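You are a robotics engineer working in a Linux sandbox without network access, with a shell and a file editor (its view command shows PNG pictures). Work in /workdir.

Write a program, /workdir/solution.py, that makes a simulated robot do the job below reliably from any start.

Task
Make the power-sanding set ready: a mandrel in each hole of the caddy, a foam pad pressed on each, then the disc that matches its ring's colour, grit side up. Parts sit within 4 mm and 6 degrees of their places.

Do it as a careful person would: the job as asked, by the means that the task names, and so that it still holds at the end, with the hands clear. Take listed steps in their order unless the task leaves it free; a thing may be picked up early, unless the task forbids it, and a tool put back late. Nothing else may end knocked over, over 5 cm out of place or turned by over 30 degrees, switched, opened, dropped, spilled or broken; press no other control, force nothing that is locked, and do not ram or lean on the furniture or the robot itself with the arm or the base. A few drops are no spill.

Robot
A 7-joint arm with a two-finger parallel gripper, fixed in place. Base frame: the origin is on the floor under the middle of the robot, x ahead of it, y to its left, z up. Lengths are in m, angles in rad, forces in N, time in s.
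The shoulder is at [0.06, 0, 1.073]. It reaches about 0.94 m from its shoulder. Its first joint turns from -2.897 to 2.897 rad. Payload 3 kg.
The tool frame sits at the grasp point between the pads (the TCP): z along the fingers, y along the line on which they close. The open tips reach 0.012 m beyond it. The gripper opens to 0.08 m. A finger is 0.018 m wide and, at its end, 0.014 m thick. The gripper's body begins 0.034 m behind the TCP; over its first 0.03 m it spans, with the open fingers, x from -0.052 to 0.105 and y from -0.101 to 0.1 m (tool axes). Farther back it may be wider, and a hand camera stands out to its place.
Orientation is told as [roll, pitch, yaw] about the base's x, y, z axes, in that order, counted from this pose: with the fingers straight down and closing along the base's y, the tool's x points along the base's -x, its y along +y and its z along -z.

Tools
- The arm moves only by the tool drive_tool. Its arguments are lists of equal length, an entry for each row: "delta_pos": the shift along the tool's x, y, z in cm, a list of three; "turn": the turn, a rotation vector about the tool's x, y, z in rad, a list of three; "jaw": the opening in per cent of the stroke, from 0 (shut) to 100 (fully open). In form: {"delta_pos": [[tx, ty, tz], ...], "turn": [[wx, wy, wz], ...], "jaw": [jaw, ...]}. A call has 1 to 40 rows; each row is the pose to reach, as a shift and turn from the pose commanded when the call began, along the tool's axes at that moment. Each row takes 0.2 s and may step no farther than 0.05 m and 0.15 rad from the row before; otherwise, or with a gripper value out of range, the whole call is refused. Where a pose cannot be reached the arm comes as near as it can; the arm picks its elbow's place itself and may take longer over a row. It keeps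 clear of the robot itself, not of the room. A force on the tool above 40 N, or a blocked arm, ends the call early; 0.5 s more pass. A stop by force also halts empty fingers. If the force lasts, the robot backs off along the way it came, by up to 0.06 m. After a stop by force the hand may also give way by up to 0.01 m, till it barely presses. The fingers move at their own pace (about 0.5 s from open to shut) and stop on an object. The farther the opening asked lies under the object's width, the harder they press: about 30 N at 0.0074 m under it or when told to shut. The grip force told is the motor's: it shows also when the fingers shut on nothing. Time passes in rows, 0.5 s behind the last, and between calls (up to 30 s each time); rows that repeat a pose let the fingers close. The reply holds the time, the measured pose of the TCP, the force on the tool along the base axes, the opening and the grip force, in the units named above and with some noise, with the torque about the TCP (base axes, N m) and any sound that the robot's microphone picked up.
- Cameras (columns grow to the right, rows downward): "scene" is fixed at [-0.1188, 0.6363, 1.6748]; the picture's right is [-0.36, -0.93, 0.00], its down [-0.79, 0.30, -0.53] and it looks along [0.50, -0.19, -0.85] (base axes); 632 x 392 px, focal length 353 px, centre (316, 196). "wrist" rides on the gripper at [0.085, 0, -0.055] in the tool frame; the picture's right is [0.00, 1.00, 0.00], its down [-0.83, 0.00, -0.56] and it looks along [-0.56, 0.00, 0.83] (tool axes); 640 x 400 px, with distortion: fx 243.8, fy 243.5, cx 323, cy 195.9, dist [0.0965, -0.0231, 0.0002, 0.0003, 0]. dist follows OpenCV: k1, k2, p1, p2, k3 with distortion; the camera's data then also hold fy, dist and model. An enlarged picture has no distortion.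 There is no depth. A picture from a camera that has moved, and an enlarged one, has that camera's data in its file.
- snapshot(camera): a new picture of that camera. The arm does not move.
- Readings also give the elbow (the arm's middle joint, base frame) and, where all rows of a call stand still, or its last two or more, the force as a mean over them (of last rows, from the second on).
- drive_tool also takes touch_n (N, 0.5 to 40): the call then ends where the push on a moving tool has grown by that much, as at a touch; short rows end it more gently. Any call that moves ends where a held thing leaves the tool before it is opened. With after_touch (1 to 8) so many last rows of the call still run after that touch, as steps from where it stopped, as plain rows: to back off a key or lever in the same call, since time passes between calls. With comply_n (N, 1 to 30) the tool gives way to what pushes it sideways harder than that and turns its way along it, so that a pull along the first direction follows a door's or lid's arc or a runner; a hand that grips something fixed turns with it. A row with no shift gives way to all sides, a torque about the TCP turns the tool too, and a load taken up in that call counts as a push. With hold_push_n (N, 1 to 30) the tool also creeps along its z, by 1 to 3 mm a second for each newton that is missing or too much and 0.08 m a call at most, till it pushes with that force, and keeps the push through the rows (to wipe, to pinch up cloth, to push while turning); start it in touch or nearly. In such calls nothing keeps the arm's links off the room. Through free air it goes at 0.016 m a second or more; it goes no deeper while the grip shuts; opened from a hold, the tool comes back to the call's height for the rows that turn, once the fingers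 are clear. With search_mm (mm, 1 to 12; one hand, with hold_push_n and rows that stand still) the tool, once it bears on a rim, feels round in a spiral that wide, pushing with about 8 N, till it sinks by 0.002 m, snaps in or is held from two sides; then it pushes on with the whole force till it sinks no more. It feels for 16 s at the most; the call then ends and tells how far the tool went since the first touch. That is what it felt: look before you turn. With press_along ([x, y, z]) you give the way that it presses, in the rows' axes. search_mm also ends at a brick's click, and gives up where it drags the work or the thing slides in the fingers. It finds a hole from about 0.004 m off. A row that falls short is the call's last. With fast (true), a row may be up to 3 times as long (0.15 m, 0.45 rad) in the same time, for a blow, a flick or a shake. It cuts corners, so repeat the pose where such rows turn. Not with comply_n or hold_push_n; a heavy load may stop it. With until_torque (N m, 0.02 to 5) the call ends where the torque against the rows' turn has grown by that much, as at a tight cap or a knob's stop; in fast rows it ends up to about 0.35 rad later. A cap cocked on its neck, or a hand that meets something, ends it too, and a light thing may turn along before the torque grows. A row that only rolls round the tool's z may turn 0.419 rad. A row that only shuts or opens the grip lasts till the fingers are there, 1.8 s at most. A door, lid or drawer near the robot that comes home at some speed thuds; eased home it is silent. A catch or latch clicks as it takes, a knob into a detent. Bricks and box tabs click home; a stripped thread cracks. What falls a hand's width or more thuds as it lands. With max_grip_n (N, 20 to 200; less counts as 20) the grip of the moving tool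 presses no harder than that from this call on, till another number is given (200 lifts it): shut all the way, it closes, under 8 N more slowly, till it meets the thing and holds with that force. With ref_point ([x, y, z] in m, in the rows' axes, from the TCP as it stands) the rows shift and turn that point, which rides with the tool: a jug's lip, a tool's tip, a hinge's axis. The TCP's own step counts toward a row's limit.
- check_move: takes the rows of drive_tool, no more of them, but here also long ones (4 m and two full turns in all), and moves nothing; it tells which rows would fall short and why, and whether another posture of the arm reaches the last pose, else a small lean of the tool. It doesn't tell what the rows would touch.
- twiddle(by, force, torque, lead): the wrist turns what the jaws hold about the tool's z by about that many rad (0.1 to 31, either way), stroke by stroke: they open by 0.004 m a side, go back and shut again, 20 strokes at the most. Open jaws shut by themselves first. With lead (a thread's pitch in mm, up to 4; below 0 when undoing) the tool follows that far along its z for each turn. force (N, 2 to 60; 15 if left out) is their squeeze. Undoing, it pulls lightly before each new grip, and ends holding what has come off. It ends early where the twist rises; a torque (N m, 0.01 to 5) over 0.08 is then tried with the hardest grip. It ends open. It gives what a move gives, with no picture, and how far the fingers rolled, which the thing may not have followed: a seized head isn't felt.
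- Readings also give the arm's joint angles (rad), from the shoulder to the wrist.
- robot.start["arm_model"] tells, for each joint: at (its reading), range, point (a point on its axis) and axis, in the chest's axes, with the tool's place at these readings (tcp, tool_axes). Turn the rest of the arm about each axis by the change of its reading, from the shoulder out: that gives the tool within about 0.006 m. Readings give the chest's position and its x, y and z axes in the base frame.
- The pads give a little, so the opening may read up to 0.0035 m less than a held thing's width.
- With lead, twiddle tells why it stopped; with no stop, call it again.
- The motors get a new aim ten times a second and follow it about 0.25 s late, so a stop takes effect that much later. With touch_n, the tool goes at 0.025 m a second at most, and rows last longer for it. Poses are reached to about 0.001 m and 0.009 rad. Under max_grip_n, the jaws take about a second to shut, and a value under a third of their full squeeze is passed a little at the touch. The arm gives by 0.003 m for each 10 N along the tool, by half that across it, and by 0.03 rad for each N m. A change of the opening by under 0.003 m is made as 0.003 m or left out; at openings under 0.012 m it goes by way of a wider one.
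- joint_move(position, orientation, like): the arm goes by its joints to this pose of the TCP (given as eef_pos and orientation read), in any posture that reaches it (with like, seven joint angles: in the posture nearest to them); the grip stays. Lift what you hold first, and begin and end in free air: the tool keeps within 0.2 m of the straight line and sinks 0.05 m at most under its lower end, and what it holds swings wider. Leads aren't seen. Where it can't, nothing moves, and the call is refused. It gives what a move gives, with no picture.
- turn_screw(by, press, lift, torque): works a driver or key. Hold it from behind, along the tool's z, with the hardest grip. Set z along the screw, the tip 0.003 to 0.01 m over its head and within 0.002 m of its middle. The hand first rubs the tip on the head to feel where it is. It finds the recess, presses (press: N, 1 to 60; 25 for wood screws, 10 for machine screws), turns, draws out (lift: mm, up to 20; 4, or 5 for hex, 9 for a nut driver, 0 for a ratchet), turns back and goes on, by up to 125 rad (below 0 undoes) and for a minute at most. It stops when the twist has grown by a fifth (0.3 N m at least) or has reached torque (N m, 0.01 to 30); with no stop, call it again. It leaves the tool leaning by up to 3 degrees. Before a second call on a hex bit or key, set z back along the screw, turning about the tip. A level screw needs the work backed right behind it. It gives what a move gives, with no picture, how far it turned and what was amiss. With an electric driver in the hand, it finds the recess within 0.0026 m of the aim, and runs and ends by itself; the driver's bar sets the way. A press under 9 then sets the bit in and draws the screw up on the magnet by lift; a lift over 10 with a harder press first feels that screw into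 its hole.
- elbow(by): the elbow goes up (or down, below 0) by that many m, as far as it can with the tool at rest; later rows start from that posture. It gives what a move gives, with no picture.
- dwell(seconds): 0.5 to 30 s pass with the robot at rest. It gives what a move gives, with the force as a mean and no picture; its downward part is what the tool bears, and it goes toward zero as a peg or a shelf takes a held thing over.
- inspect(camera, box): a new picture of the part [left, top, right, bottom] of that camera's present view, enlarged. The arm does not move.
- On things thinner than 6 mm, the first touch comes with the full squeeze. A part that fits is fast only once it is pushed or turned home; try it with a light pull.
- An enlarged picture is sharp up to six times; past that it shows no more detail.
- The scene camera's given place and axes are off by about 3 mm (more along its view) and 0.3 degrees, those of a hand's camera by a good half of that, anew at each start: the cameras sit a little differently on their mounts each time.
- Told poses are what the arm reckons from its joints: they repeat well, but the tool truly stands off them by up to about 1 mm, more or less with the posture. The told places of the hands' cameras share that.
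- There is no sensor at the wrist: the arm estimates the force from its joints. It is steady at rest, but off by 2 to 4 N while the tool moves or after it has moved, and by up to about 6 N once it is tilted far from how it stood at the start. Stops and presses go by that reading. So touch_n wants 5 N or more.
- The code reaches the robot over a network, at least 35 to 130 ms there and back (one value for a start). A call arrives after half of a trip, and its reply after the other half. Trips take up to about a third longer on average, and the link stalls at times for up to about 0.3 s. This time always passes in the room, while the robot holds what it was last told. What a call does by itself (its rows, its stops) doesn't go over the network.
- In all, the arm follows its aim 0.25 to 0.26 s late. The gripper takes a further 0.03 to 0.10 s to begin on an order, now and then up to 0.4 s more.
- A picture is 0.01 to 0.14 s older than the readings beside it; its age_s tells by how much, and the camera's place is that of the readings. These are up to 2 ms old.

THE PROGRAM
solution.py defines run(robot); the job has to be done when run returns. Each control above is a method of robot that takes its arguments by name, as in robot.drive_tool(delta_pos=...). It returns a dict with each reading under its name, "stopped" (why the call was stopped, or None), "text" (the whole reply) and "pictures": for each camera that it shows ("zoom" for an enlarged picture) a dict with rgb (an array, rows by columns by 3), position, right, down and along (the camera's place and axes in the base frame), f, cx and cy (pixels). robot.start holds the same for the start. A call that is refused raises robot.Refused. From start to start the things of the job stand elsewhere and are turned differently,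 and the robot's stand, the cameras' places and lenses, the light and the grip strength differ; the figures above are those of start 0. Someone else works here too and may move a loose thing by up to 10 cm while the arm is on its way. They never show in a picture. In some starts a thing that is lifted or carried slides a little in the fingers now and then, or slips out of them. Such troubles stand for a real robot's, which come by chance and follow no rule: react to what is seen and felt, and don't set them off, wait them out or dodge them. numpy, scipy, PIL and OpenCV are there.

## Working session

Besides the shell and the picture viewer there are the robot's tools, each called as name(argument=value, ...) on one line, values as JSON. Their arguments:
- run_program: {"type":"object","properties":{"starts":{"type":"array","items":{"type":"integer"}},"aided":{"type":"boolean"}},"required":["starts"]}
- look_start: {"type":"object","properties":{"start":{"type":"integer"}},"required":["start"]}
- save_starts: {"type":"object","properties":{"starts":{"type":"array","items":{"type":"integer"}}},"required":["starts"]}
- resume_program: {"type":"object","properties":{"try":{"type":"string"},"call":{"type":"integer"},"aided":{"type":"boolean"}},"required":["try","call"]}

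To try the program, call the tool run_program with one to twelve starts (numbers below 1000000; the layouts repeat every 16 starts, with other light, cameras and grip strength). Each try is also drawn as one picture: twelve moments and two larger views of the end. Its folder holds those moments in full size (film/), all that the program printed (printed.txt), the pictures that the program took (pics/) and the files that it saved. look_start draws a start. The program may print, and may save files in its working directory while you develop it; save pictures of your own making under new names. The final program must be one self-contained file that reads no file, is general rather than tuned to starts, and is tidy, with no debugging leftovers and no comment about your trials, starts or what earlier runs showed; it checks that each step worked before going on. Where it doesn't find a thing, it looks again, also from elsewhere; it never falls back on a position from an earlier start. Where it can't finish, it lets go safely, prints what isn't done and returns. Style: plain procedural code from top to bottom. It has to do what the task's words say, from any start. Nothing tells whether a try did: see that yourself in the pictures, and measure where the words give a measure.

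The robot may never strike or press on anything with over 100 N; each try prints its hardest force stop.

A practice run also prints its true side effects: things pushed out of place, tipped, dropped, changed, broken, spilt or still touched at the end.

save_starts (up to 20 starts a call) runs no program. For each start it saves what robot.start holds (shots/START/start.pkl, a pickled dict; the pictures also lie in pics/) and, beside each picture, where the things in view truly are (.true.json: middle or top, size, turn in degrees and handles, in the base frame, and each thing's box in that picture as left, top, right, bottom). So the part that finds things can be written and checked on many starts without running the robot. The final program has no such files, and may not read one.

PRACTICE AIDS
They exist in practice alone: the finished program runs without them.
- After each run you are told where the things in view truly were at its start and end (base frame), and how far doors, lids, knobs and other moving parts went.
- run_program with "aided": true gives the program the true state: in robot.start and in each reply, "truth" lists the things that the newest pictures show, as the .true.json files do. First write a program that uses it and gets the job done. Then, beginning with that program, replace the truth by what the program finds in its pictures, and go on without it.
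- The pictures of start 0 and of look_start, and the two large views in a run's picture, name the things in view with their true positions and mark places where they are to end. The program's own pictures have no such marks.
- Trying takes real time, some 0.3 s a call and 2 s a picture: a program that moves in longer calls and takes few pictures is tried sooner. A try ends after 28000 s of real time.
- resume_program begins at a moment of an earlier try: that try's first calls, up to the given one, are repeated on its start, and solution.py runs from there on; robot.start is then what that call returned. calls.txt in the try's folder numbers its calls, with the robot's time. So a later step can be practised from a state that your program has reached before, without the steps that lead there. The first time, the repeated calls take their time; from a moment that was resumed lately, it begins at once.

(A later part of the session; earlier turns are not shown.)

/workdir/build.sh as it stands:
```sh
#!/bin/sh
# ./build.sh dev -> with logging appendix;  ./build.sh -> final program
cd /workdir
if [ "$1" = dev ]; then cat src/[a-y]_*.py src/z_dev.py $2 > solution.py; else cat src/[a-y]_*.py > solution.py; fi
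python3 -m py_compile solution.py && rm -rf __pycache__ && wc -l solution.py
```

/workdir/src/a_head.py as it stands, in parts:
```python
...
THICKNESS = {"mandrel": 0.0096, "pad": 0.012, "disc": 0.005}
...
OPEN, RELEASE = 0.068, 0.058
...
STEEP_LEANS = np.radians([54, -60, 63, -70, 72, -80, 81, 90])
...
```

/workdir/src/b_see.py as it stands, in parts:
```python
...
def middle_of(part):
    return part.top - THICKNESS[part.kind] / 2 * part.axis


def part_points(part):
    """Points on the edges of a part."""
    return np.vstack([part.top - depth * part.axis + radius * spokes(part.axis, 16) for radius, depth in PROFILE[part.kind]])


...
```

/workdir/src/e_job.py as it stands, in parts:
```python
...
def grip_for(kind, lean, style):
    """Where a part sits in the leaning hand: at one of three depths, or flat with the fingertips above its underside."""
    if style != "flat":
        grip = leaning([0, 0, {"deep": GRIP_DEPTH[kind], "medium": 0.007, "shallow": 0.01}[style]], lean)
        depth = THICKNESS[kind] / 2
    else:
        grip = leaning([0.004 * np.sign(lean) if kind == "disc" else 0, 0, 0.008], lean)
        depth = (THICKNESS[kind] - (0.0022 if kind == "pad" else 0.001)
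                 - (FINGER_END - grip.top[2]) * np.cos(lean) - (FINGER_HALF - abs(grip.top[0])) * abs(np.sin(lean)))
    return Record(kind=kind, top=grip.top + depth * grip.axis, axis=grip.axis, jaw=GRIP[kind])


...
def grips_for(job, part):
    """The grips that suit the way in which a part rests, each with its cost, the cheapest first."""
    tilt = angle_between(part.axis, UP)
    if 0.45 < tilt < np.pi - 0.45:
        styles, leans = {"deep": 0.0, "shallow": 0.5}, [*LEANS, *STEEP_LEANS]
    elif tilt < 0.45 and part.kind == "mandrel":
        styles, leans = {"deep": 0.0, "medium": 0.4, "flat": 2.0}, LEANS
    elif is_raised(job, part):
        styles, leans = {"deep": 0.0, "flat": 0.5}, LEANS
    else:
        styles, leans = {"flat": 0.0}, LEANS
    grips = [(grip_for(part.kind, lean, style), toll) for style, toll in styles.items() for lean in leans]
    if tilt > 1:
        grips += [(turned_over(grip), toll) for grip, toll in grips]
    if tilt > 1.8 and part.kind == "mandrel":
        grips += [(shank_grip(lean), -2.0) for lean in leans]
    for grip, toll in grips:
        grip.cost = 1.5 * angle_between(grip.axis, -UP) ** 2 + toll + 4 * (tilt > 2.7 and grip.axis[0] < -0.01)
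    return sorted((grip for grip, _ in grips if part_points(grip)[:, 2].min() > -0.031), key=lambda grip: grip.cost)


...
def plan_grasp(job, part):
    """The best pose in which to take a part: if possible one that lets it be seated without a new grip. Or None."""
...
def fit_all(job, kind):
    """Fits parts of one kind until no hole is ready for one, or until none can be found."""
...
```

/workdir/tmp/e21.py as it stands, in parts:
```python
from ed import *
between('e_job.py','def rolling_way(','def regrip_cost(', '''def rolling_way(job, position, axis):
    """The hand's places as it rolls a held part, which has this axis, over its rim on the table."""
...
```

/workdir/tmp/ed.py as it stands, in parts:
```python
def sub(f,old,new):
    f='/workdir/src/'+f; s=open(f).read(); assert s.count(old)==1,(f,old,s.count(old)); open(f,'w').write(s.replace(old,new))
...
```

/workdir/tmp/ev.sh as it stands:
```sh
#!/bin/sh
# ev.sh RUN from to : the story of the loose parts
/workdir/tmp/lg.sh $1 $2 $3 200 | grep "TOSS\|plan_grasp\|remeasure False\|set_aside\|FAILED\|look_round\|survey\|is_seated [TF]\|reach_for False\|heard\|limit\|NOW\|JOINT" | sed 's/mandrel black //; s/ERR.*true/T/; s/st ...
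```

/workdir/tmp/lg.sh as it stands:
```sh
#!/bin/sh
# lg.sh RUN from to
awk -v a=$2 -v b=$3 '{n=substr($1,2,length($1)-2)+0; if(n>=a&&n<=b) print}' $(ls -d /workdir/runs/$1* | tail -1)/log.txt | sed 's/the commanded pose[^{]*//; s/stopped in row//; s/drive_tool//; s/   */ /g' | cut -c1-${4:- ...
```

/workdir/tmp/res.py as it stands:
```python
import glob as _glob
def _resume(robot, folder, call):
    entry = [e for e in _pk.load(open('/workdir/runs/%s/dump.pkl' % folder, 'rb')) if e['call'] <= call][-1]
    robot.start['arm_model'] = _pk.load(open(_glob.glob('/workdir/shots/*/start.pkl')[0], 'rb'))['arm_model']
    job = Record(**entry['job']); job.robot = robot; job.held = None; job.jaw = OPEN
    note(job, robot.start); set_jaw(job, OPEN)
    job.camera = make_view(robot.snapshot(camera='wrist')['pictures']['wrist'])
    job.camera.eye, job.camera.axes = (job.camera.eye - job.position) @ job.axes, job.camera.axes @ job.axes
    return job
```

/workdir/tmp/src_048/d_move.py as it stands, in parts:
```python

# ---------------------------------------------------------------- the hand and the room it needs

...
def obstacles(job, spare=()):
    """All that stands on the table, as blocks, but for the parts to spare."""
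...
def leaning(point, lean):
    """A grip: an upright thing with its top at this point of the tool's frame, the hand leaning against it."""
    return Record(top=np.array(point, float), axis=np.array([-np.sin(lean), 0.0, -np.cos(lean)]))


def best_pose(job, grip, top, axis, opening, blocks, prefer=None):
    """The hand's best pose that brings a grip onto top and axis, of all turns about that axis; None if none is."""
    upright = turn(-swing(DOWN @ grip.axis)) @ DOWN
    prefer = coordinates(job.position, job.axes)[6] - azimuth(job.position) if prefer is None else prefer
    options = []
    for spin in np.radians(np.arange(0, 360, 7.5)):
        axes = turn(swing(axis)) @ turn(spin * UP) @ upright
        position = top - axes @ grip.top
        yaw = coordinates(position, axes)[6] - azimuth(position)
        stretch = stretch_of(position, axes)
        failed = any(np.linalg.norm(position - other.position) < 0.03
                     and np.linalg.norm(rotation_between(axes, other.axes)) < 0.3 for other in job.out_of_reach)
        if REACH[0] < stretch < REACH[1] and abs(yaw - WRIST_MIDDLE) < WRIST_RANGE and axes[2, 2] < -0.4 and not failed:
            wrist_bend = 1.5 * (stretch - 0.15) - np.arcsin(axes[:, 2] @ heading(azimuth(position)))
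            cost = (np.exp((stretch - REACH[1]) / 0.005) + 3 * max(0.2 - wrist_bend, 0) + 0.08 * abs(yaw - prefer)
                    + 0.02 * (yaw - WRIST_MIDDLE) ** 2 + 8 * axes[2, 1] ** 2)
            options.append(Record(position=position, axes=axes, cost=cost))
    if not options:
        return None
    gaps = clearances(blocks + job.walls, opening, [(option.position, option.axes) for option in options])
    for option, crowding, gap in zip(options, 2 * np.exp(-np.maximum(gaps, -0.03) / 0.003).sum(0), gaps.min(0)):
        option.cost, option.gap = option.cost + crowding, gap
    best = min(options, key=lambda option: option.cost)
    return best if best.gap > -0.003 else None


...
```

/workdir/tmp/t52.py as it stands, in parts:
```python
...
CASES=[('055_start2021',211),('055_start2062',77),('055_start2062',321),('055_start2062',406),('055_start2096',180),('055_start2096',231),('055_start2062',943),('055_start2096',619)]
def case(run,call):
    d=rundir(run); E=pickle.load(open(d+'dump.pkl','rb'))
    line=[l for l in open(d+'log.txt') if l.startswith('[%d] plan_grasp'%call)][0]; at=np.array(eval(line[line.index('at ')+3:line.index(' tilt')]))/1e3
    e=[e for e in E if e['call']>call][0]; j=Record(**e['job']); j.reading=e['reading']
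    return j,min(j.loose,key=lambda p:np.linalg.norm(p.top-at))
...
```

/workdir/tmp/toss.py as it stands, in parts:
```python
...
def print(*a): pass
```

View /workdir/tmp/a.png

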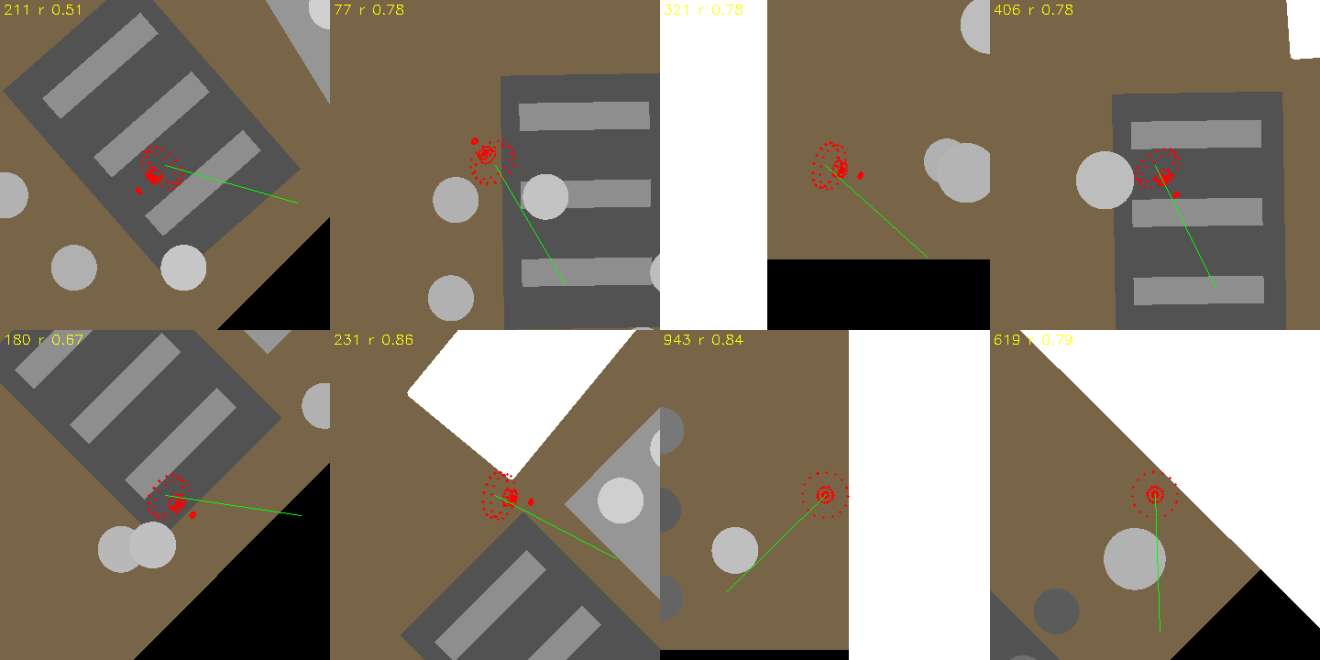

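```bash
cd /workdir/tmp; cat > t53.py <<'E'
from t52 import *
import lib
src=open('/workdir/src/d_move.py').read(); a=src.index('def best_pose'); b=src.index('# ------',a)
exec(src[a:b].replace('def best_pose','def bp').replace('return best if best.gap > -0.003 else None','return best'),lib.__dict__)
for c in CASES:
    j,p=case(*c); res=[]
    for depth in (0.003,0.01,0.014,0.017):
        best=None
        for lean in np.radians(np.arange(-130,131,10)):
            g=leaning([0,0,0],lean); g.top=np.array([0,0,depth+(.0025 if depth>.01 else 0)])+THICKNESS['mandrel']/2*g.axis; g.kind='mandrel'
            if part_points(g)[:,2].min()<-.031: continue
            r=lib.bp(j,g,p.top,p.axis,RELEASE,obstacles(j,[p]))
            if r and (best is None or r.gap>best[0]): best=(r.gap,np.degrees(lean),r.axes[2,1])
        res.append('None' if not best else '%5.1f L%4.0f r%.2f'%(best[0]*1e3,best[1],best[2]))
    print(c[1],len(j.out_of_reach),' | '.join(res))
E
python3 t53.py
```

```text
211 0 -11.9 L -60 r0.32 |  -3.9 L -60 r-0.01 |   2.6 L -60 r-0.01 |   5.6 L -60 r-0.01
77 0  -8.8 L -40 r0.32 |  -5.5 L -40 r0.32 |  -0.9 L -40 r0.32 |   1.3 L -40 r0.32
321 0  -5.5 L  80 r-0.09 |  -3.9 L  90 r-0.20 |  -0.3 L  70 r0.13 |   1.5 L  70 r0.13
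406 0 -11.8 L  60 r0.14 |  -9.9 L-100 r-0.14 |  -5.8 L-100 r-0.14 |  -3.7 L-100 r-0.14
180 0  -9.4 L  30 r-0.33 |  -6.9 L  30 r-0.42 |  -6.6 L -60 r-0.29 |  -5.1 L -30 r0.23
231 0 -13.2 L -90 r0.28 |  -7.9 L -80 r0.28 |  -2.1 L -80 r0.28 |  -1.6 L -80 r0.17
943 0 -20.0 L 130 r0.00 | -18.6 L 130 r0.00 | -17.0 L 120 r-0.00 | -15.5 L 120 r-0.00
619 0 -25.1 L 120 r0.00 | -24.2 L 120 r0.00 | -24.7 L 130 r0.01 | -22.8 L 130 r0.01
```

```bash
cd /workdir/tmp; cat > e22.py <<'E'
from ed import *
sub('e_job.py','''at one of three depths, or flat''','''at one of four depths, or flat''')
sub('e_job.py','''"shallow": 0.01}[style]]''','''"shallow": 0.01, "tip": 0.018}[style]]''')
sub('e_job.py','''    if tilt > 1:
        grips += [(turned_over''','''    if 0.7 < tilt < np.pi - 0.7:
        grips += [(grip_for(part.kind, lean, "tip"), 3.0) for lean in STEEP_LEANS]
    if tilt > 1:
        grips += [(turned_over''')
E
python3 e22.py; cat > t54.py <<'E'
from t52 import *
for c in CASES:
    j,p=case(*c); t=time.process_time(); r=plan_grasp(j,p)
    print(c, r and 'lean %.0f depth %.3f gap %.1f cost %.1f open %.3f'%(np.degrees(np.arctan2(-r.grip.axis[0], -r.grip.axis[2])),middle_of(r.grip)[2],r.gap*1e3,r.cost,r.opening),'%.0f s'%(time.process_time()-t))
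E
python3 t54.py; cd ..; cat > tmp/x2.py <<'E'

def _run(robot):
    job = _resume(robot, '055_start2021', 207)
    fit_all(job, 'mandrel')
def _judge(): return ''
E
./build.sh dev "tmp/res.py tmp/x2.py"; tmp/ev.sh 055_start2021 190 215
```

```text
('055_start2021', 211) lean -60 depth 0.018 gap 4.1 cost 5.9 open 0.068 1 s
('055_start2062', 77) None 1 s
('055_start2062', 321) lean 72 depth 0.018 gap -2.4 cost 21.7 open 0.068 2 s
('055_start2062', 406) None 2 s
('055_start2096', 180) None 1 s
('055_start2096', 231) lean -80 depth 0.018 gap -1.2 cost 19.4 open 0.068 2 s
('055_start2062', 943) None 1 s
('055_start2096', 619) None 1 s
1871 solution.py
[207] lr [4, 6, 6]
[211] pg at [201, 492, 772] tilt 59.8 -> None
[211] reach_for False 0.84
[215] pg at [91, 473, 793] tilt 0.4 -> lean 0 yaw 146 gap 20.6 cost 0.23
```

resume_program(try="055_start2021", call=207, aided=true)

```text
start 2021: the program ran to its end; ended at 491 s after 136 calls; force stops 0; side effects: none; picture: runs/060_start2021/film.png
truly, at the start (base frame, m): mandrel caddy middle [0.394, 0.28, 0.758], turned -149.0 degrees; sanding mandrel middle [0.091, 0.592, 0.763], turned 165.0 degrees; foam pad middle [0.498, 0.053, 0.755], turned 71.0 degrees; abrasive disc middle [0.739, 0.2, 0.76], turned -47.0 degrees; sanding mandrel middle [0.091, 0.474, 0.772], turned 119.0 degrees; foam pad middle [0.594, -0.019, 0.755], turned 36.0 degrees; abrasive disc middle [0.627, 0.208, 0.76], turned -47.0 degrees; sanding mandrel middle [0.169, 0.667, 0.763], turned -49.0 degrees; foam pad middle [0.651, -0.075, 0.751], turned -109.0 degrees; abrasive disc middle [0.794, 0.139, 0.76], turned -47.0 degrees; sanding mandrel middle [0.274, 0.478, 0.772], turned -49.0 degrees; foam pad middle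 [0.571, 0.156, 0.755], turned -47.0 degrees; abrasive disc middle [0.739, 0.088, 0.76], turned -47.0 degrees; sanding mandrel middle [0.239, 0.577, 0.772], turned -105.0 degrees; foam pad middle [0.627, 0.096, 0.755], turned -47.0 degrees; abrasive disc middle [0.683, 0.148, 0.76], turned -47.0 degrees
truly, at the end (base frame, m): mandrel caddy middle [0.394, 0.28, 0.758], turned -148.0 degrees; sanding mandrel middle [0.306, 0.27, 0.776], turned 130.0 degrees; foam pad middle [0.498, 0.053, 0.755], turned 71.0 degrees; abrasive disc middle [0.739, 0.2, 0.76], turned -47.0 degrees; sanding mandrel middle [0.422, 0.234, 0.776], turned 73.0 degrees; foam pad middle [0.594, -0.019, 0.755], turned 36.0 degrees; abrasive disc middle [0.627, 0.208, 0.76], turned -47.0 degrees; sanding mandrel middle [0.354, 0.192, 0.776], turned -102.0 degrees; foam pad middle [0.651, -0.075, 0.751], turned -109.0 degrees; abrasive disc middle [0.794, 0.139, 0.76], turned -47.0 degrees; sanding mandrel middle [0.443, 0.353, 0.776], turned -71.0 degrees; foam pad middle [0.571, 0.156, 0.755], turned -47.0 degrees; abrasive disc middle [0.739, 0.088, 0.76], turned -47.0 degrees; sanding mandrel middle [0.49, 0.276, 0.776], turned 103.0 degrees; foam pad middle [0.627, 0.096, 0.755], turned -47.0 degrees; abrasive disc middle [0.683, 0.148, 0.76], turned -47.0 degrees
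```

```bash
cd /workdir; tmp/lg.sh 060_start2021 0 60 170
```

```text
[6] remeasure True black 1 views share 0.85 at [201.7, 492.5, 772.2] tilt 59.8 ERR [0.4, -1.0, -2.6] truetilt 60
[6] plan_grasp mandrel black at [201.7, 492.5, 772.2] tilt 59.8 -> lean -60 yaw 60 gap 4.0 stretch 0.432 cost 5.96
[9] remeasure True black 2 views share 0.86 at [201.6, 492.5, 772.1] tilt 59.8 ERR [0.4, -1.0, -2.7] truetilt 60
[11] remeasure True black 3 views share 0.83 at [201.7, 492.5, 772.5] tilt 59.5 ERR [0.5, -1.1, -2.4] truetilt 60
[14] reach_for True share 0.97 q [0.9, 0.5, 0.4, 2.3, -0.5, 0.4, -0.7]
[18] measure_held True share 0.99 top [3.8, -0.1, 15.1] axis [50.0, -0.1] w 35.2 f 16 ERR [1.7, -0.6, -1.2] truetilt 60
[22] follow_caddy True share 1.00 moved 0.9
[23] measure_seat hole 0 [-0.2, 0.7, 0.3]
[24] measure_held True share 0.96 top [3.9, -0.2, 15.0] axis [50.4, -2.1] w 35.2 f 16 ERR [0.1, -0.1, -0.4] truetilt 2
[26] measure_held True share 0.98 top [4.2, -0.0, 15.0] axis [50.9, 0.9] w 35.2 f 16 ERR [0.5, -0.9, 0.1] truetilt 1
[33] STOP 4: it sank and bears again, or is held from two sides; {} [0.5063, 0.2678, 0.8065] 0.0355
[33] stay ['hold_push_n', 'search_mm', 'press_along'] F [-1.4, -1.5, 4.9] z 0.8065
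[34] STOP 3: the force on the tool changed by as much as was asked; {} [0.5063, 0.2684, 0.8054] 0.0355
[34] lower_mandrel True off [2.3, -1.3, 4.6]
[37] is_seated BIAS mandrel 0.53 -0.01 0.13 aim 0.48 0.59 0.32 lean 63
[37] is_seated True hole 0 share 1.00 off [-0.7, 0.9, 0.5] tilt 0.4 ERR [-0.6, -0.0, -1.7] truetilt 0
[41] remeasure True black 1 views share 0.90 at [91.6, 473.5, 793.2] tilt 0.7 ERR [0.9, -0.4, -2.3] truetilt 0
[41] plan_grasp mandrel black at [91.6, 473.5, 793.2] tilt 0.7 -> lean 0 yaw -49 gap 28.9 stretch 0.393 cost 0.22
[44] remeasure True black 2 views share 0.88 at [91.7, 473.5, 793.3] tilt 0.4 ERR [0.8, -0.5, -2.2] truetilt 0
[46] remeasure True black 3 views share 0.86 at [91.7, 473.5, 793.7] tilt 0.1 ERR [0.7, -0.4, -1.8] truetilt 0
[49] reach_for True share 0.86 q [1.0, 0.4, 0.4, 2.4, -0.5, 0.4, 1.2]
[53] measure_held True share 0.86 top [-0.3, -0.3, -1.7] axis [-0.5, -1.4] w 36.0 f 15 ERR [0.3, -0.4, -2.2] truetilt 1
[56] follow_caddy True share 1.00 moved 0.5
[57] measure_seat hole 1 [-0.5, 0.1, -0.4]
[59] measure_held True MULTI share 0.82 top [-0.5, 0.2, -1.2] axis [-0.6, -1.3] w 36.0 f 15 ERR [-0.2, -0.7, -2.0] truetilt 1
```

```bash
cd /workdir; ./build.sh dev; rm -rf tmp/src_060; cp -r src tmp/src_060
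```

```text
1857 solution.py
```

run_program(starts=[2000,2001,2002,2003,2004,2005,2006,2007,2008,2009,2019,2056], aided=true)

```text
start 2000: the program ran to its end; ended at 964 s after 818 calls; force stops 0; side effects: none; picture: runs/061_start2000/film.png
truly, at the start (base frame, m): mandrel caddy middle [0.469, 0.53, 0.758], turned -45.0 degrees; sanding mandrel middle [0.178, 0.798, 0.763], turned 35.0 degrees; foam pad middle [0.464, 0.301, 0.751], turned -124.0 degrees; abrasive disc middle [0.755, 0.39, 0.76], turned -45.0 degrees; sanding mandrel middle [0.307, 0.619, 0.772], turned -126.0 degrees; foam pad middle [0.594, 0.229, 0.755], turned -45.0 degrees; abrasive disc middle [0.643, 0.395, 0.76], turned -45.0 degrees; sanding mandrel middle [0.101, 0.711, 0.763], turned -108.0 degrees; foam pad middle [0.652, 0.171, 0.755], turned -45.0 degrees; abrasive disc middle [0.813, 0.332, 0.76], turned -45.0 degrees; sanding mandrel middle [0.258, 0.49, 0.763], turned -148.0 degrees; foam pad middle [0.535, 0.266, 0.755], turned 130.0 degrees; abrasive disc middle [0.759, 0.279, 0.76], turned -45.0 degrees; sanding mandrel middle [0.269, 0.784, 0.772], turned -50.0 degrees; foam pad middle [0.648, 0.283, 0.755], turned -45.0 degrees; abrasive disc middle [0.701, 0.337, 0.76], turned -45.0 degrees
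truly, at the end (base frame, m): mandrel caddy middle [0.469, 0.53, 0.758], turned -45.0 degrees; sanding mandrel middle [0.5, 0.447, 0.776], turned -2.0 degrees; foam pad middle [0.506, 0.57, 0.805], turned -111.0 degrees; abrasive disc middle [0.45, 0.625, 0.814], turned -45.0 degrees; sanding mandrel middle [0.508, 0.569, 0.776], turned -141.0 degrees; foam pad middle [0.5, 0.449, 0.805], turned -24.0 degrees; abrasive disc middle [0.507, 0.57, 0.814], turned -45.0 degrees; sanding mandrel middle [0.386, 0.559, 0.776], turned -139.0 degrees; foam pad middle [0.385, 0.559, 0.805], turned -38.0 degrees; abrasive disc middle [0.563, 0.513, 0.814], turned -46.0 degrees; sanding mandrel middle [0.565, 0.512, 0.776], turned -156.0 degrees; foam pad middle [0.564, 0.513, 0.805], turned 150.0 degrees; abrasive disc middle [0.386, 0.559, 0.814], turned -29.0 degrees; sanding mandrel middle [0.45, 0.625, 0.776], turned -72.0 degrees; foam pad middle [0.442, 0.504, 0.805], turned -26.0 degrees; abrasive disc middle [0.442, 0.504, 0.814], turned -30.0 degrees

start 2001: the program ran to its end; ended at 826 s after 752 calls; force stops 0; side effects: none; picture: runs/061_start2001/film.png
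truly, at the start (base frame, m): mandrel caddy middle [0.43, 0.32, 0.758], turned -45.0 degrees; sanding mandrel middle [0.285, 0.556, 0.772], turned -155.0 degrees; foam pad middle [0.549, 0.171, 0.755], turned 5.0 degrees; abrasive disc middle [0.72, 0.214, 0.76], turned -45.0 degrees; sanding mandrel middle [0.182, 0.418, 0.772], turned -165.0 degrees; foam pad middle [0.52, 0.018, 0.755], turned -169.0 degrees; abrasive disc middle [0.608, 0.218, 0.76], turned -45.0 degrees; sanding mandrel middle [0.103, 0.603, 0.763], turned -69.0 degrees; foam pad middle [0.624, -0.1, 0.746], turned -41.0 degrees; abrasive disc middle [0.778, 0.156, 0.76], turned -45.0 degrees; sanding mandrel middle [0.327, 0.484, 0.772], turned -59.0 degrees; foam pad middle [0.419, 0.13, 0.746], turned -59.0 degrees; abrasive disc middle [0.724, 0.102, 0.76], turned -45.0 degrees; sanding mandrel middle [0.184, 0.647, 0.763], turned -152.0 degrees; foam pad middle [0.612, 0.106, 0.755], turned -45.0 degrees; abrasive disc middle [0.666, 0.16, 0.76], turned -45.0 degrees
truly, at the end (base frame, m): mandrel caddy middle [0.43, 0.32, 0.758], turned -45.0 degrees; sanding mandrel middle [0.469, 0.358, 0.776], turned 159.0 degrees; foam pad middle [0.469, 0.359, 0.805], turned 27.0 degrees; abrasive disc middle [0.413, 0.415, 0.814], turned -15.0 degrees; sanding mandrel middle [0.525, 0.301, 0.776], turned 156.0 degrees; foam pad middle [0.403, 0.294, 0.805], turned -112.0 degrees; abrasive disc middle [0.47, 0.358, 0.814], turned -30.0 degrees; sanding mandrel middle [0.403, 0.293, 0.776], turned -137.0 degrees; foam pad middle [0.525, 0.302, 0.805], turned 4.0 degrees; abrasive disc middle [0.526, 0.302, 0.814], turned -15.0 degrees; sanding mandrel middle [0.412, 0.415, 0.776], turned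 -68.0 degrees; foam pad middle [0.46, 0.237, 0.805], turned 2.0 degrees; abrasive disc middle [0.346, 0.35, 0.813], turned -29.0 degrees; sanding mandrel middle [0.346, 0.35, 0.776], turned -175.0 degrees; foam pad middle [0.347, 0.351, 0.805], turned 31.0 degrees; abrasive disc middle [0.403, 0.295, 0.814], turned -22.0 degrees

start 2002: the program ran to its end; ended at 851 s after 753 calls; force stops 0; side effects: none; picture: runs/061_start2002/film.png
truly, at the start (base frame, m): mandrel caddy middle [0.514, 0.403, 0.758], turned 45.0 degrees; sanding mandrel middle [0.203, 0.636, 0.763], turned 25.0 degrees; foam pad middle [0.526, 0.169, 0.746], turned 57.0 degrees; abrasive disc middle [0.826, 0.249, 0.76], turned -45.0 degrees; sanding mandrel middle [0.225, 0.436, 0.763], turned 73.0 degrees; foam pad middle [0.676, 0.057, 0.755], turned 22.0 degrees; abrasive disc middle [0.714, 0.253, 0.76], turned -45.0 degrees; sanding mandrel middle [0.326, 0.746, 0.763], turned -84.0 degrees; foam pad middle [0.726, -0.047, 0.752], turned 26.0 degrees; abrasive disc middle [0.884, 0.191, 0.76], turned -45.0 degrees; sanding mandrel middle [0.331, 0.345, 0.763], turned -37.0 degrees; foam pad middle [0.597, 0.202, 0.754], turned -142.0 degrees; abrasive disc middle [0.83, 0.138, 0.76], turned -45.0 degrees; sanding mandrel middle [0.376, 0.656, 0.772], turned -45.0 degrees; foam pad middle [0.718, 0.142, 0.755], turned -45.0 degrees; abrasive disc middle [0.772, 0.195, 0.76], turned -45.0 degrees
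truly, at the end (base frame, m): mandrel caddy middle [0.514, 0.402, 0.758], turned 45.0 degrees; sanding mandrel middle [0.484, 0.319, 0.776], turned -12.0 degrees; foam pad middle [0.541, 0.377, 0.805], turned 9.0 degrees; abrasive disc middle [0.419, 0.386, 0.814], turned -23.0 degrees; sanding mandrel middle [0.476, 0.441, 0.776], turned 44.0 degrees; foam pad middle [0.483, 0.321, 0.805], turned 47.0 degrees; abrasive disc middle [0.475, 0.442, 0.814], turned -22.0 degrees; sanding mandrel middle [0.42, 0.385, 0.776], turned -99.0 degrees; foam pad middle [0.419, 0.386, 0.805], turned 66.0 degrees; abrasive disc middle [0.532, 0.498, 0.814], turned -37.0 degrees; sanding mandrel middle [0.533, 0.497, 0.776], turned -29.0 degrees; foam pad middle [0.532, 0.498, 0.805], turned -120.0 degrees; abrasive disc middle [0.483, 0.321, 0.814], turned -22.0 degrees; sanding mandrel middle [0.541, 0.375, 0.776], turned -76.0 degrees; foam pad middle [0.476, 0.442, 0.805], turned -7.0 degrees; abrasive disc middle [0.54, 0.376, 0.814], turned -52.0 degrees

start 2003: the program ran to its end; ended at 857 s after 770 calls; force stops 0; side effects: none; picture: runs/061_start2003/film.png
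truly, at the start (base frame, m): mandrel caddy middle [0.417, 0.497, 0.758], turned 46.0 degrees; sanding mandrel middle [0.06, 0.686, 0.763], turned 163.0 degrees; foam pad middle [0.501, 0.252, 0.755], turned -45.0 degrees; abrasive disc middle [0.72, 0.355, 0.76], turned -45.0 degrees; sanding mandrel middle [0.237, 0.538, 0.772], turned 13.0 degrees; foam pad middle [0.522, 0.16, 0.755], turned 17.0 degrees; abrasive disc middle [0.608, 0.359, 0.76], turned -45.0 degrees; sanding mandrel middle [0.138, 0.758, 0.763], turned -31.0 degrees; foam pad middle [0.844, 0.257, 0.746], turned 39.0 degrees; abrasive disc middle [0.778, 0.297, 0.76], turned -45.0 degrees; foam pad middle [0.602, 0.101, 0.755], turned -98.0 degrees; abrasive disc middle [0.724, 0.244, 0.76], turned -45.0 degrees; sanding mandrel middle [0.266, 0.814, 0.772], turned 108.0 degrees; foam pad middle [0.612, 0.248, 0.755], turned -45.0 degrees; abrasive disc middle [0.666, 0.301, 0.76], turned -45.0 degrees; sanding mandrel middle [0.324, 0.644, 0.772], turned 171.0 degrees
truly, at the end (base frame, m): mandrel caddy middle [0.417, 0.498, 0.758], turned 46.0 degrees; sanding mandrel middle [0.39, 0.414, 0.776], turned 125.0 degrees; foam pad middle [0.499, 0.53, 0.805], turned -30.0 degrees; abrasive disc middle [0.323, 0.478, 0.814], turned -30.0 degrees; sanding mandrel middle [0.378, 0.535, 0.776], turned -13.0 degrees; foam pad middle [0.444, 0.474, 0.805], turned 55.0 degrees; abrasive disc middle [0.379, 0.537, 0.814], turned -45.0 degrees; sanding mandrel middle [0.323, 0.477, 0.776], turned -61.0 degrees; foam pad middle [0.432, 0.593, 0.805], turned 76.0 degrees; abrasive disc middle [0.432, 0.593, 0.814], turned -8.0 degrees; sanding mandrel middle [0.445, 0.472, 0.776], turned -62.0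 degrees; foam pad middle [0.389, 0.415, 0.805], turned -83.0 degrees; abrasive disc middle [0.389, 0.414, 0.814], turned -15.0 degrees; sanding mandrel middle [0.433, 0.593, 0.776], turned 82.0 degrees; foam pad middle [0.379, 0.537, 0.805], turned -44.0 degrees; abrasive disc middle [0.444, 0.473, 0.814], turned -45.0 degrees

start 2004: the program ran to its end; ended at 836 s after 734 calls; force stops 0; side effects: none; picture: runs/061_start2004/film.png
truly, at the start (base frame, m): mandrel caddy middle [0.479, 0.303, 0.758], turned 140.0 degrees; sanding mandrel middle [0.315, 0.728, 0.763], turned -10.0 degrees; foam pad middle [0.569, 0.103, 0.754], turned 38.0 degrees; abrasive disc middle [0.826, 0.249, 0.76], turned -45.0 degrees; sanding mandrel middle [0.387, 0.509, 0.772], turned 156.0 degrees; foam pad middle [0.665, 0.088, 0.755], turned -45.0 degrees; abrasive disc middle [0.714, 0.253, 0.76], turned -45.0 degrees; sanding mandrel middle [0.257, 0.649, 0.763], turned -58.0 degrees; foam pad middle [0.724, -0.066, 0.746], turned 150.0 degrees; abrasive disc middle [0.884, 0.191, 0.76], turned -45.0 degrees; foam pad middle [0.684, -0.001, 0.755], turned -51.0 degrees; abrasive disc middle [0.83, 0.137, 0.76], turned -45.0 degrees; sanding mandrel middle [0.398, 0.669, 0.772], turned -44.0 degrees; foam pad middle [0.718, 0.141, 0.755], turned -45.0 degrees; abrasive disc middle [0.772, 0.195, 0.76], turned -45.0 degrees; sanding mandrel middle [0.457, 0.554, 0.772], turned -146.0 degrees
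truly, at the end (base frame, m): mandrel caddy middle [0.479, 0.303, 0.758], turned 140.0 degrees; sanding mandrel middle [0.384, 0.313, 0.776], turned -40.0 degrees; foam pad middle [0.505, 0.333, 0.805], turned 99.0 degrees; abrasive disc middle [0.506, 0.211, 0.814], turned -67.0 degrees; sanding mandrel middle [0.566, 0.281, 0.776], turned 125.0 degrees; foam pad middle [0.443, 0.384, 0.805], turned 31.0 degrees; abrasive disc middle [0.446, 0.263, 0.814], turned -37.0 degrees; sanding mandrel middle [0.445, 0.262, 0.776], turned -72.0 degrees; foam pad middle [0.565, 0.282, 0.805], turned -171.0 degrees; abrasive disc middle [0.384, 0.313, 0.814], turned -75.0 degrees; sanding mandrel middle [0.443, 0.383, 0.776], turned -114.0 degrees; foam pad middle [0.384, 0.314, 0.805], turned 16.0 degrees; abrasive disc middle [0.566, 0.281, 0.814], turned -37.0 degrees; sanding mandrel middle [0.506, 0.21, 0.776], turned -82.0 degrees; foam pad middle [0.507, 0.211, 0.805], turned -34.0 degrees; abrasive disc middle [0.505, 0.332, 0.814], turned -30.0 degrees

start 2005: the program ran to its end; ended at 970 s after 869 calls; force stops 0; side effects: none; picture: runs/061_start2005/film.png
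truly, at the start (base frame, m): mandrel caddy middle [0.394, 0.279, 0.758], turned -149.0 degrees; sanding mandrel middle [0.091, 0.592, 0.763], turned 165.0 degrees; foam pad middle [0.498, 0.053, 0.755], turned 70.0 degrees; abrasive disc middle [0.739, 0.199, 0.76], turned -47.0 degrees; sanding mandrel middle [0.092, 0.474, 0.772], turned 119.0 degrees; foam pad middle [0.594, -0.019, 0.755], turned 36.0 degrees; abrasive disc middle [0.627, 0.208, 0.76], turned -47.0 degrees; sanding mandrel middle [0.169, 0.667, 0.763], turned -49.0 degrees; foam pad middle [0.651, -0.075, 0.751], turned -109.0 degrees; abrasive disc middle [0.794, 0.139, 0.76], turned -47.0 degrees; sanding mandrel middle [0.275, 0.478, 0.772], turned -49.0 degrees; foam pad middle [0.572, 0.156, 0.755], turned -47.0 degrees; abrasive disc middle [0.739, 0.087, 0.76], turned -47.0 degrees; sanding mandrel middle [0.239, 0.577, 0.772], turned -105.0 degrees; foam pad middle [0.627, 0.096, 0.755], turned -47.0 degrees; abrasive disc middle [0.683, 0.148, 0.76], turned -47.0 degrees
truly, at the end (base frame, m): mandrel caddy middle [0.394, 0.279, 0.758], turned -149.0 degrees; sanding mandrel middle [0.306, 0.27, 0.776], turned 127.0 degrees; foam pad middle [0.489, 0.275, 0.805], turned 129.0 degrees; abrasive disc middle [0.489, 0.276, 0.814], turned -33.0 degrees; sanding mandrel middle [0.422, 0.233, 0.776], turned 59.0 degrees; foam pad middle [0.422, 0.235, 0.805], turned 97.0 degrees; abrasive disc middle [0.423, 0.235, 0.813], turned -40.0 degrees; sanding mandrel middle [0.354, 0.192, 0.776], turned -110.0 degrees; foam pad middle [0.354, 0.193, 0.805], turned -162.0 degrees; abrasive disc middle [0.353, 0.192, 0.814], turned -25.0 degrees; sanding mandrel middle [0.442, 0.354, 0.776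], turned -72.0 degrees; foam pad middle [0.444, 0.354, 0.805], turned -14.0 degrees; abrasive disc middle [0.442, 0.354, 0.814], turned 20.0 degrees; sanding mandrel middle [0.374, 0.312, 0.776], turned -127.0 degrees; foam pad middle [0.375, 0.314, 0.805], turned -60.0 degrees; abrasive disc middle [0.376, 0.313, 0.814], turned -40.0 degrees

start 2006: the program ran to its end; ended at 884 s after 750 calls; force stops 0; side effects: none; picture: runs/061_start2006/film.png
truly, at the start (base frame, m): mandrel caddy middle [0.304, 0.454, 0.758], turned -127.0 degrees; sanding mandrel middle [0.058, 0.768, 0.763], turned 154.0 degrees; foam pad middle [0.411, 0.245, 0.755], turned -3.0 degrees; abrasive disc middle [0.649, 0.359, 0.76], turned -44.0 degrees; foam pad middle [0.486, 0.181, 0.755], turned -16.0 degrees; abrasive disc middle [0.537, 0.361, 0.76], turned -44.0 degrees; sanding mandrel middle [0.122, 0.678, 0.772], turned -47.0 degrees; foam pad middle [0.541, 0.11, 0.755], turned -158.0 degrees; abrasive disc middle [0.708, 0.302, 0.76], turned -44.0 degrees; sanding mandrel middle [0.183, 0.612, 0.772], turned -47.0 degrees; foam pad middle [0.484, 0.306, 0.755], turned -44.0 degrees; abrasive disc middle [0.655, 0.248, 0.76], turned -44.0 degrees; sanding mandrel middle [0.16, 0.854, 0.763], turned 115.0 degrees; foam pad middle [0.544, 0.25, 0.755], turned -44.0 degrees; abrasive disc middle [0.596, 0.304, 0.76], turned -44.0 degrees; sanding mandrel middle [0.308, 0.761, 0.763], turned 26.0 degrees
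truly, at the end (base frame, m): mandrel caddy middle [0.304, 0.454, 0.758], turned -127.0 degrees; sanding mandrel middle [0.3, 0.358, 0.776], turned 124.0 degrees; foam pad middle [0.394, 0.487, 0.805], turned 7.0 degrees; abrasive disc middle [0.394, 0.487, 0.813], turned -22.0 degrees; sanding mandrel middle [0.348, 0.422, 0.776], turned 115.0 degrees; foam pad middle [0.347, 0.423, 0.805], turned 23.0 degrees; abrasive disc middle [0.347, 0.422, 0.814], turned -36.0 degrees; sanding mandrel middle [0.226, 0.413, 0.776], turned -71.0 degrees; foam pad middle [0.3, 0.359, 0.805], turned 176.0 degrees; abrasive disc middle [0.299, 0.358, 0.814], turned -7.0 degrees; sanding mandrel middle [0.274, 0.477, 0.776], turned -101.0 degrees; foam pad middle [0.32, 0.543, 0.805], turned -12.0 degrees; abrasive disc middle [0.321, 0.541, 0.814], turned 24.0 degrees; sanding mandrel middle [0.321, 0.541, 0.776], turned 47.0 degrees; foam pad middle [0.273, 0.478, 0.805], turned -39.0 degrees; abrasive disc middle [0.272, 0.479, 0.813], turned -7.0 degrees

start 2007: the program ran to its end; ended at 826 s after 740 calls; force stops 0; side effects: none; picture: runs/061_start2007/film.png
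truly, at the start (base frame, m): mandrel caddy middle [0.389, 0.352, 0.758], turned -46.0 degrees; sanding mandrel middle [0.113, 0.52, 0.772], turned -52.0 degrees; foam pad middle [0.433, 0.12, 0.755], turned 48.0 degrees; abrasive disc middle [0.684, 0.249, 0.76], turned -45.0 degrees; sanding mandrel middle [0.16, 0.394, 0.772], turned 11.0 degrees; foam pad middle [0.536, 0.076, 0.755], turned 76.0 degrees; abrasive disc middle [0.573, 0.253, 0.76], turned -45.0 degrees; sanding mandrel middle [0.021, 0.567, 0.763], turned -30.0 degrees; foam pad middle [0.633, -0.021, 0.746], turned 52.0 degrees; abrasive disc middle [0.742, 0.191, 0.76], turned -45.0 degrees; sanding mandrel middle [0.293, 0.513, 0.772], turned -33.0 degrees; foam pad middle [0.519, 0.199, 0.755], turned -45.0 degrees; abrasive disc middle [0.689, 0.137, 0.76], turned -45.0 degrees; sanding mandrel middle [0.15, 0.691, 0.763], turned -27.0 degrees; foam pad middle [0.69, 0.037, 0.746], turned 130.0 degrees; abrasive disc middle [0.631, 0.195, 0.76], turned -45.0 degrees
truly, at the end (base frame, m): mandrel caddy middle [0.389, 0.352, 0.758], turned -46.0 degrees; sanding mandrel middle [0.306, 0.383, 0.776], turned -89.0 degrees; foam pad middle [0.428, 0.39, 0.805], turned 78.0 degrees; abrasive disc middle [0.371, 0.447, 0.814], turned -15.0 degrees; sanding mandrel middle [0.428, 0.39, 0.776], turned -35.0 degrees; foam pad middle [0.305, 0.385, 0.805], turned 90.0 degrees; abrasive disc middle [0.427, 0.391, 0.813], turned -44.0 degrees; sanding mandrel middle [0.362, 0.326, 0.776], turned -75.0 degrees; foam pad middle [0.371, 0.447, 0.805], turned 106.0 degrees; abrasive disc middle [0.484, 0.333, 0.813], turned -15.0 degrees; sanding mandrel middle [0.372, 0.447, 0.776], turned -47.0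 degrees; foam pad middle [0.483, 0.334, 0.805], turned -30.0 degrees; abrasive disc middle [0.306, 0.384, 0.814], turned -22.0 degrees; sanding mandrel middle [0.418, 0.268, 0.776], turned -70.0 degrees; foam pad middle [0.362, 0.327, 0.805], turned 167.0 degrees; abrasive disc middle [0.361, 0.326, 0.814], turned -38.0 degrees

start 2008: the program ran to its end; ended at 833 s after 740 calls; force stops 0; side effects: none; picture: runs/061_start2008/film.png
truly, at the start (base frame, m): mandrel caddy middle [0.546, 0.291, 0.758], turned -126.0 degrees; sanding mandrel middle [0.272, 0.401, 0.772], turned 2.0 degrees; foam pad middle [0.553, 0.075, 0.755], turned 133.0 degrees; abrasive disc middle [0.82, 0.184, 0.76], turned -45.0 degrees; sanding mandrel middle [0.124, 0.474, 0.763], turned -140.0 degrees; foam pad middle [0.63, 0.017, 0.755], turned -92.0 degrees; abrasive disc middle [0.709, 0.189, 0.76], turned -45.0 degrees; sanding mandrel middle [0.225, 0.551, 0.763], turned 73.0 degrees; foam pad middle [0.732, -0.088, 0.753], turned -48.0 degrees; abrasive disc middle [0.878, 0.126, 0.76], turned -45.0 degrees; sanding mandrel middle [0.367, 0.347, 0.757], turned -150.0 degrees; foam pad middle [0.655, 0.135, 0.755], turned -45.0 degrees; abrasive disc middle [0.824, 0.072, 0.76], turned -45.0 degrees; foam pad middle [0.713, 0.077, 0.755], turned -45.0 degrees; abrasive disc middle [0.767, 0.131, 0.76], turned -45.0 degrees; sanding mandrel middle [0.507, 0.677, 0.763], turned -79.0 degrees
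truly, at the end (base frame, m): mandrel caddy middle [0.546, 0.291, 0.758], turned -126.0 degrees; sanding mandrel middle [0.637, 0.324, 0.776], turned -28.0 degrees; foam pad middle [0.59, 0.261, 0.805], turned 141.0 degrees; abrasive disc middle [0.637, 0.324, 0.814], turned -30.0 degrees; sanding mandrel middle [0.543, 0.195, 0.776], turned 160.0 degrees; foam pad middle [0.543, 0.197, 0.805], turned -70.0 degrees; abrasive disc middle [0.59, 0.26, 0.813], turned -53.0 degrees; sanding mandrel middle [0.59, 0.26, 0.776], turned 28.0 degrees; foam pad middle [0.638, 0.324, 0.805], turned 25.0 degrees; abrasive disc middle [0.543, 0.195, 0.814], turned -128.0 degrees; sanding mandrel middle [0.563, 0.378, 0.776], turned -175.0 degrees; foam pad middle [0.564, 0.379, 0.805], turned -23.0 degrees; abrasive disc middle [0.564, 0.379, 0.814], turned -22.0 degrees; sanding mandrel middle [0.516, 0.314, 0.776], turned 99.0 degrees; foam pad middle [0.516, 0.315, 0.805], turned -17.0 degrees; abrasive disc middle [0.515, 0.315, 0.814], turned -22.0 degrees

start 2009: the program ran to its end; ended at 830 s after 749 calls; force stops 0; side effects: none; picture: runs/061_start2009/film.png
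truly, at the start (base frame, m): mandrel caddy middle [0.49, 0.395, 0.758], turned -44.0 degrees; sanding mandrel middle [0.182, 0.598, 0.772], turned -33.0 degrees; foam pad middle [0.562, 0.194, 0.755], turned 172.0 degrees; abrasive disc middle [0.791, 0.284, 0.76], turned -45.0 degrees; foam pad middle [0.634, 0.138, 0.755], turned 20.0 degrees; abrasive disc middle [0.679, 0.288, 0.76], turned -45.0 degrees; sanding mandrel middle [0.229, 0.681, 0.757], turned -118.0 degrees; foam pad middle [0.693, 0.014, 0.755], turned 177.0 degrees; abrasive disc middle [0.849, 0.226, 0.76], turned -45.0 degrees; sanding mandrel middle [0.385, 0.54, 0.772], turned 41.0 degrees; foam pad middle [0.625, 0.235, 0.755], turned -45.0 degrees; abrasive disc middle [0.795, 0.173, 0.76], turned -45.0 degrees; sanding mandrel middle [0.305, 0.762, 0.763], turned -88.0 degrees; foam pad middle [0.75, 0.071, 0.755], turned -37.0 degrees; abrasive disc middle [0.737, 0.231, 0.76], turned -45.0 degrees; sanding mandrel middle [0.508, 0.597, 0.763], turned -143.0 degrees
truly, at the end (base frame, m): mandrel caddy middle [0.49, 0.395, 0.758], turned -44.0 degrees; sanding mandrel middle [0.464, 0.367, 0.776], turned -69.0 degrees; foam pad middle [0.526, 0.435, 0.805], turned -167.0 degrees; abrasive disc middle [0.469, 0.489, 0.814], turned -14.0 degrees; sanding mandrel middle [0.406, 0.423, 0.776], turned -6.0 degrees; foam pad middle [0.52, 0.312, 0.805], turned 48.0 degrees; abrasive disc middle [0.526, 0.435, 0.813], turned -45.0 degrees; sanding mandrel middle [0.585, 0.378, 0.776], turned -123.0 degrees; foam pad middle [0.463, 0.368, 0.805], turned -122.0 degrees; abrasive disc middle [0.584, 0.379, 0.814], turned -45.0 degrees; sanding mandrel middle [0.47, 0.489, 0.776], turned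 34.0 degrees; foam pad middle [0.469, 0.489, 0.805], turned -39.0 degrees; abrasive disc middle [0.406, 0.422, 0.814], turned -37.0 degrees; sanding mandrel middle [0.528, 0.434, 0.776], turned -162.0 degrees; foam pad middle [0.405, 0.423, 0.805], turned 9.0 degrees; abrasive disc middle [0.463, 0.367, 0.814], turned -37.0 degrees

start 2019: the program ran to its end; ended at 904 s after 757 calls; force stops 0; side effects: none; picture: runs/061_start2019/film.png
truly, at the start (base frame, m): mandrel caddy middle [0.417, 0.497, 0.758], turned 46.0 degrees; sanding mandrel middle [0.06, 0.686, 0.763], turned 163.0 degrees; foam pad middle [0.501, 0.252, 0.755], turned -45.0 degrees; abrasive disc middle [0.72, 0.355, 0.76], turned -45.0 degrees; sanding mandrel middle [0.237, 0.538, 0.772], turned 13.0 degrees; foam pad middle [0.522, 0.16, 0.755], turned 17.0 degrees; abrasive disc middle [0.608, 0.359, 0.76], turned -45.0 degrees; foam pad middle [0.844, 0.257, 0.746], turned 39.0 degrees; abrasive disc middle [0.778, 0.297, 0.76], turned -45.0 degrees; sanding mandrel middle [0.206, 0.454, 0.763], turned -61.0 degrees; foam pad middle [0.602, 0.101, 0.755], turned -98.0 degrees; abrasive disc middle [0.724, 0.244, 0.76], turned -45.0 degrees; foam pad middle [0.612, 0.248, 0.755], turned -45.0 degrees; abrasive disc middle [0.666, 0.301, 0.76], turned -45.0 degrees; foam pad middle [0.67, 0.19, 0.755], turned -45.0 degrees; abrasive disc middle [0.662, 0.413, 0.76], turned -45.0 degrees
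truly, at the end (base frame, m): mandrel caddy middle [0.417, 0.498, 0.758], turned 46.0 degrees; sanding mandrel middle [0.39, 0.414, 0.776], turned 125.0 degrees; foam pad middle [0.499, 0.53, 0.805], turned -26.0 degrees; abrasive disc middle [0.324, 0.478, 0.814], turned -46.0 degrees; sanding mandrel middle [0.378, 0.535, 0.776], turned -16.0 degrees; foam pad middle [0.445, 0.475, 0.805], turned 55.0 degrees; abrasive disc middle [0.377, 0.535, 0.813], turned -44.0 degrees; sanding mandrel middle [0.323, 0.477, 0.776], turned -61.0 degrees; foam pad middle [0.433, 0.594, 0.805], turned 76.0 degrees; abrasive disc middle [0.434, 0.592, 0.814], turned 30.0 degrees; sanding mandrel middle [0.445, 0.472, 0.776], turned -62.0 degrees; foam pad middle [0.39, 0.416, 0.805], turned -91.0 degrees; abrasive disc middle [0.389, 0.415, 0.814], turned -8.0 degrees; sanding mandrel middle [0.5, 0.53, 0.776], turned 78.0 degrees; foam pad middle [0.377, 0.535, 0.805], turned -15.0 degrees; abrasive disc middle [0.445, 0.473, 0.814], turned -23.0 degrees

start 2056: the program ran to its end; ended at 850 s after 740 calls; force stops 0; side effects: none; picture: runs/061_start2056/film.png
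truly, at the start (base frame, m): mandrel caddy middle [0.546, 0.291, 0.758], turned -126.0 degrees; sanding mandrel middle [0.272, 0.401, 0.772], turned 2.0 degrees; foam pad middle [0.553, 0.075, 0.755], turned 133.0 degrees; abrasive disc middle [0.82, 0.185, 0.76], turned -45.0 degrees; sanding mandrel middle [0.124, 0.474, 0.763], turned -140.0 degrees; foam pad middle [0.63, 0.018, 0.755], turned -92.0 degrees; abrasive disc middle [0.709, 0.189, 0.76], turned -45.0 degrees; sanding mandrel middle [0.225, 0.551, 0.763], turned 73.0 degrees; foam pad middle [0.732, -0.088, 0.753], turned -48.0 degrees; abrasive disc middle [0.878, 0.126, 0.76], turned -45.0 degrees; sanding mandrel middle [0.367, 0.348, 0.757], turned -150.0 degrees; foam pad middle [0.655, 0.136, 0.755], turned -45.0 degrees; abrasive disc middle [0.824, 0.073, 0.76], turned -45.0 degrees; sanding mandrel middle [0.347, 0.664, 0.763], turned 136.0 degrees; foam pad middle [0.713, 0.077, 0.755], turned -45.0 degrees; abrasive disc middle [0.766, 0.131, 0.76], turned -45.0 degrees
truly, at the end (base frame, m): mandrel caddy middle [0.546, 0.291, 0.758], turned -126.0 degrees; sanding mandrel middle [0.543, 0.195, 0.776], turned -107.0 degrees; foam pad middle [0.59, 0.26, 0.805], turned 102.0 degrees; abrasive disc middle [0.637, 0.324, 0.814], turned -30.0 degrees; sanding mandrel middle [0.516, 0.314, 0.776], turned -175.0 degrees; foam pad middle [0.544, 0.196, 0.805], turned -71.0 degrees; abrasive disc middle [0.591, 0.26, 0.814], turned -54.0 degrees; sanding mandrel middle [0.59, 0.26, 0.776], turned 27.0 degrees; foam pad middle [0.637, 0.324, 0.805], turned 1.0 degrees; abrasive disc middle [0.544, 0.195, 0.814], turned -113.0 degrees; sanding mandrel middle [0.562, 0.378, 0.776], turned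 -175.0 degrees; foam pad middle [0.561, 0.378, 0.805], turned -19.0 degrees; abrasive disc middle [0.561, 0.377, 0.814], turned -16.0 degrees; sanding mandrel middle [0.637, 0.324, 0.776], turned 98.0 degrees; foam pad middle [0.516, 0.314, 0.805], turned -27.0 degrees; abrasive disc middle [0.516, 0.313, 0.814], turned -37.0 degrees
```

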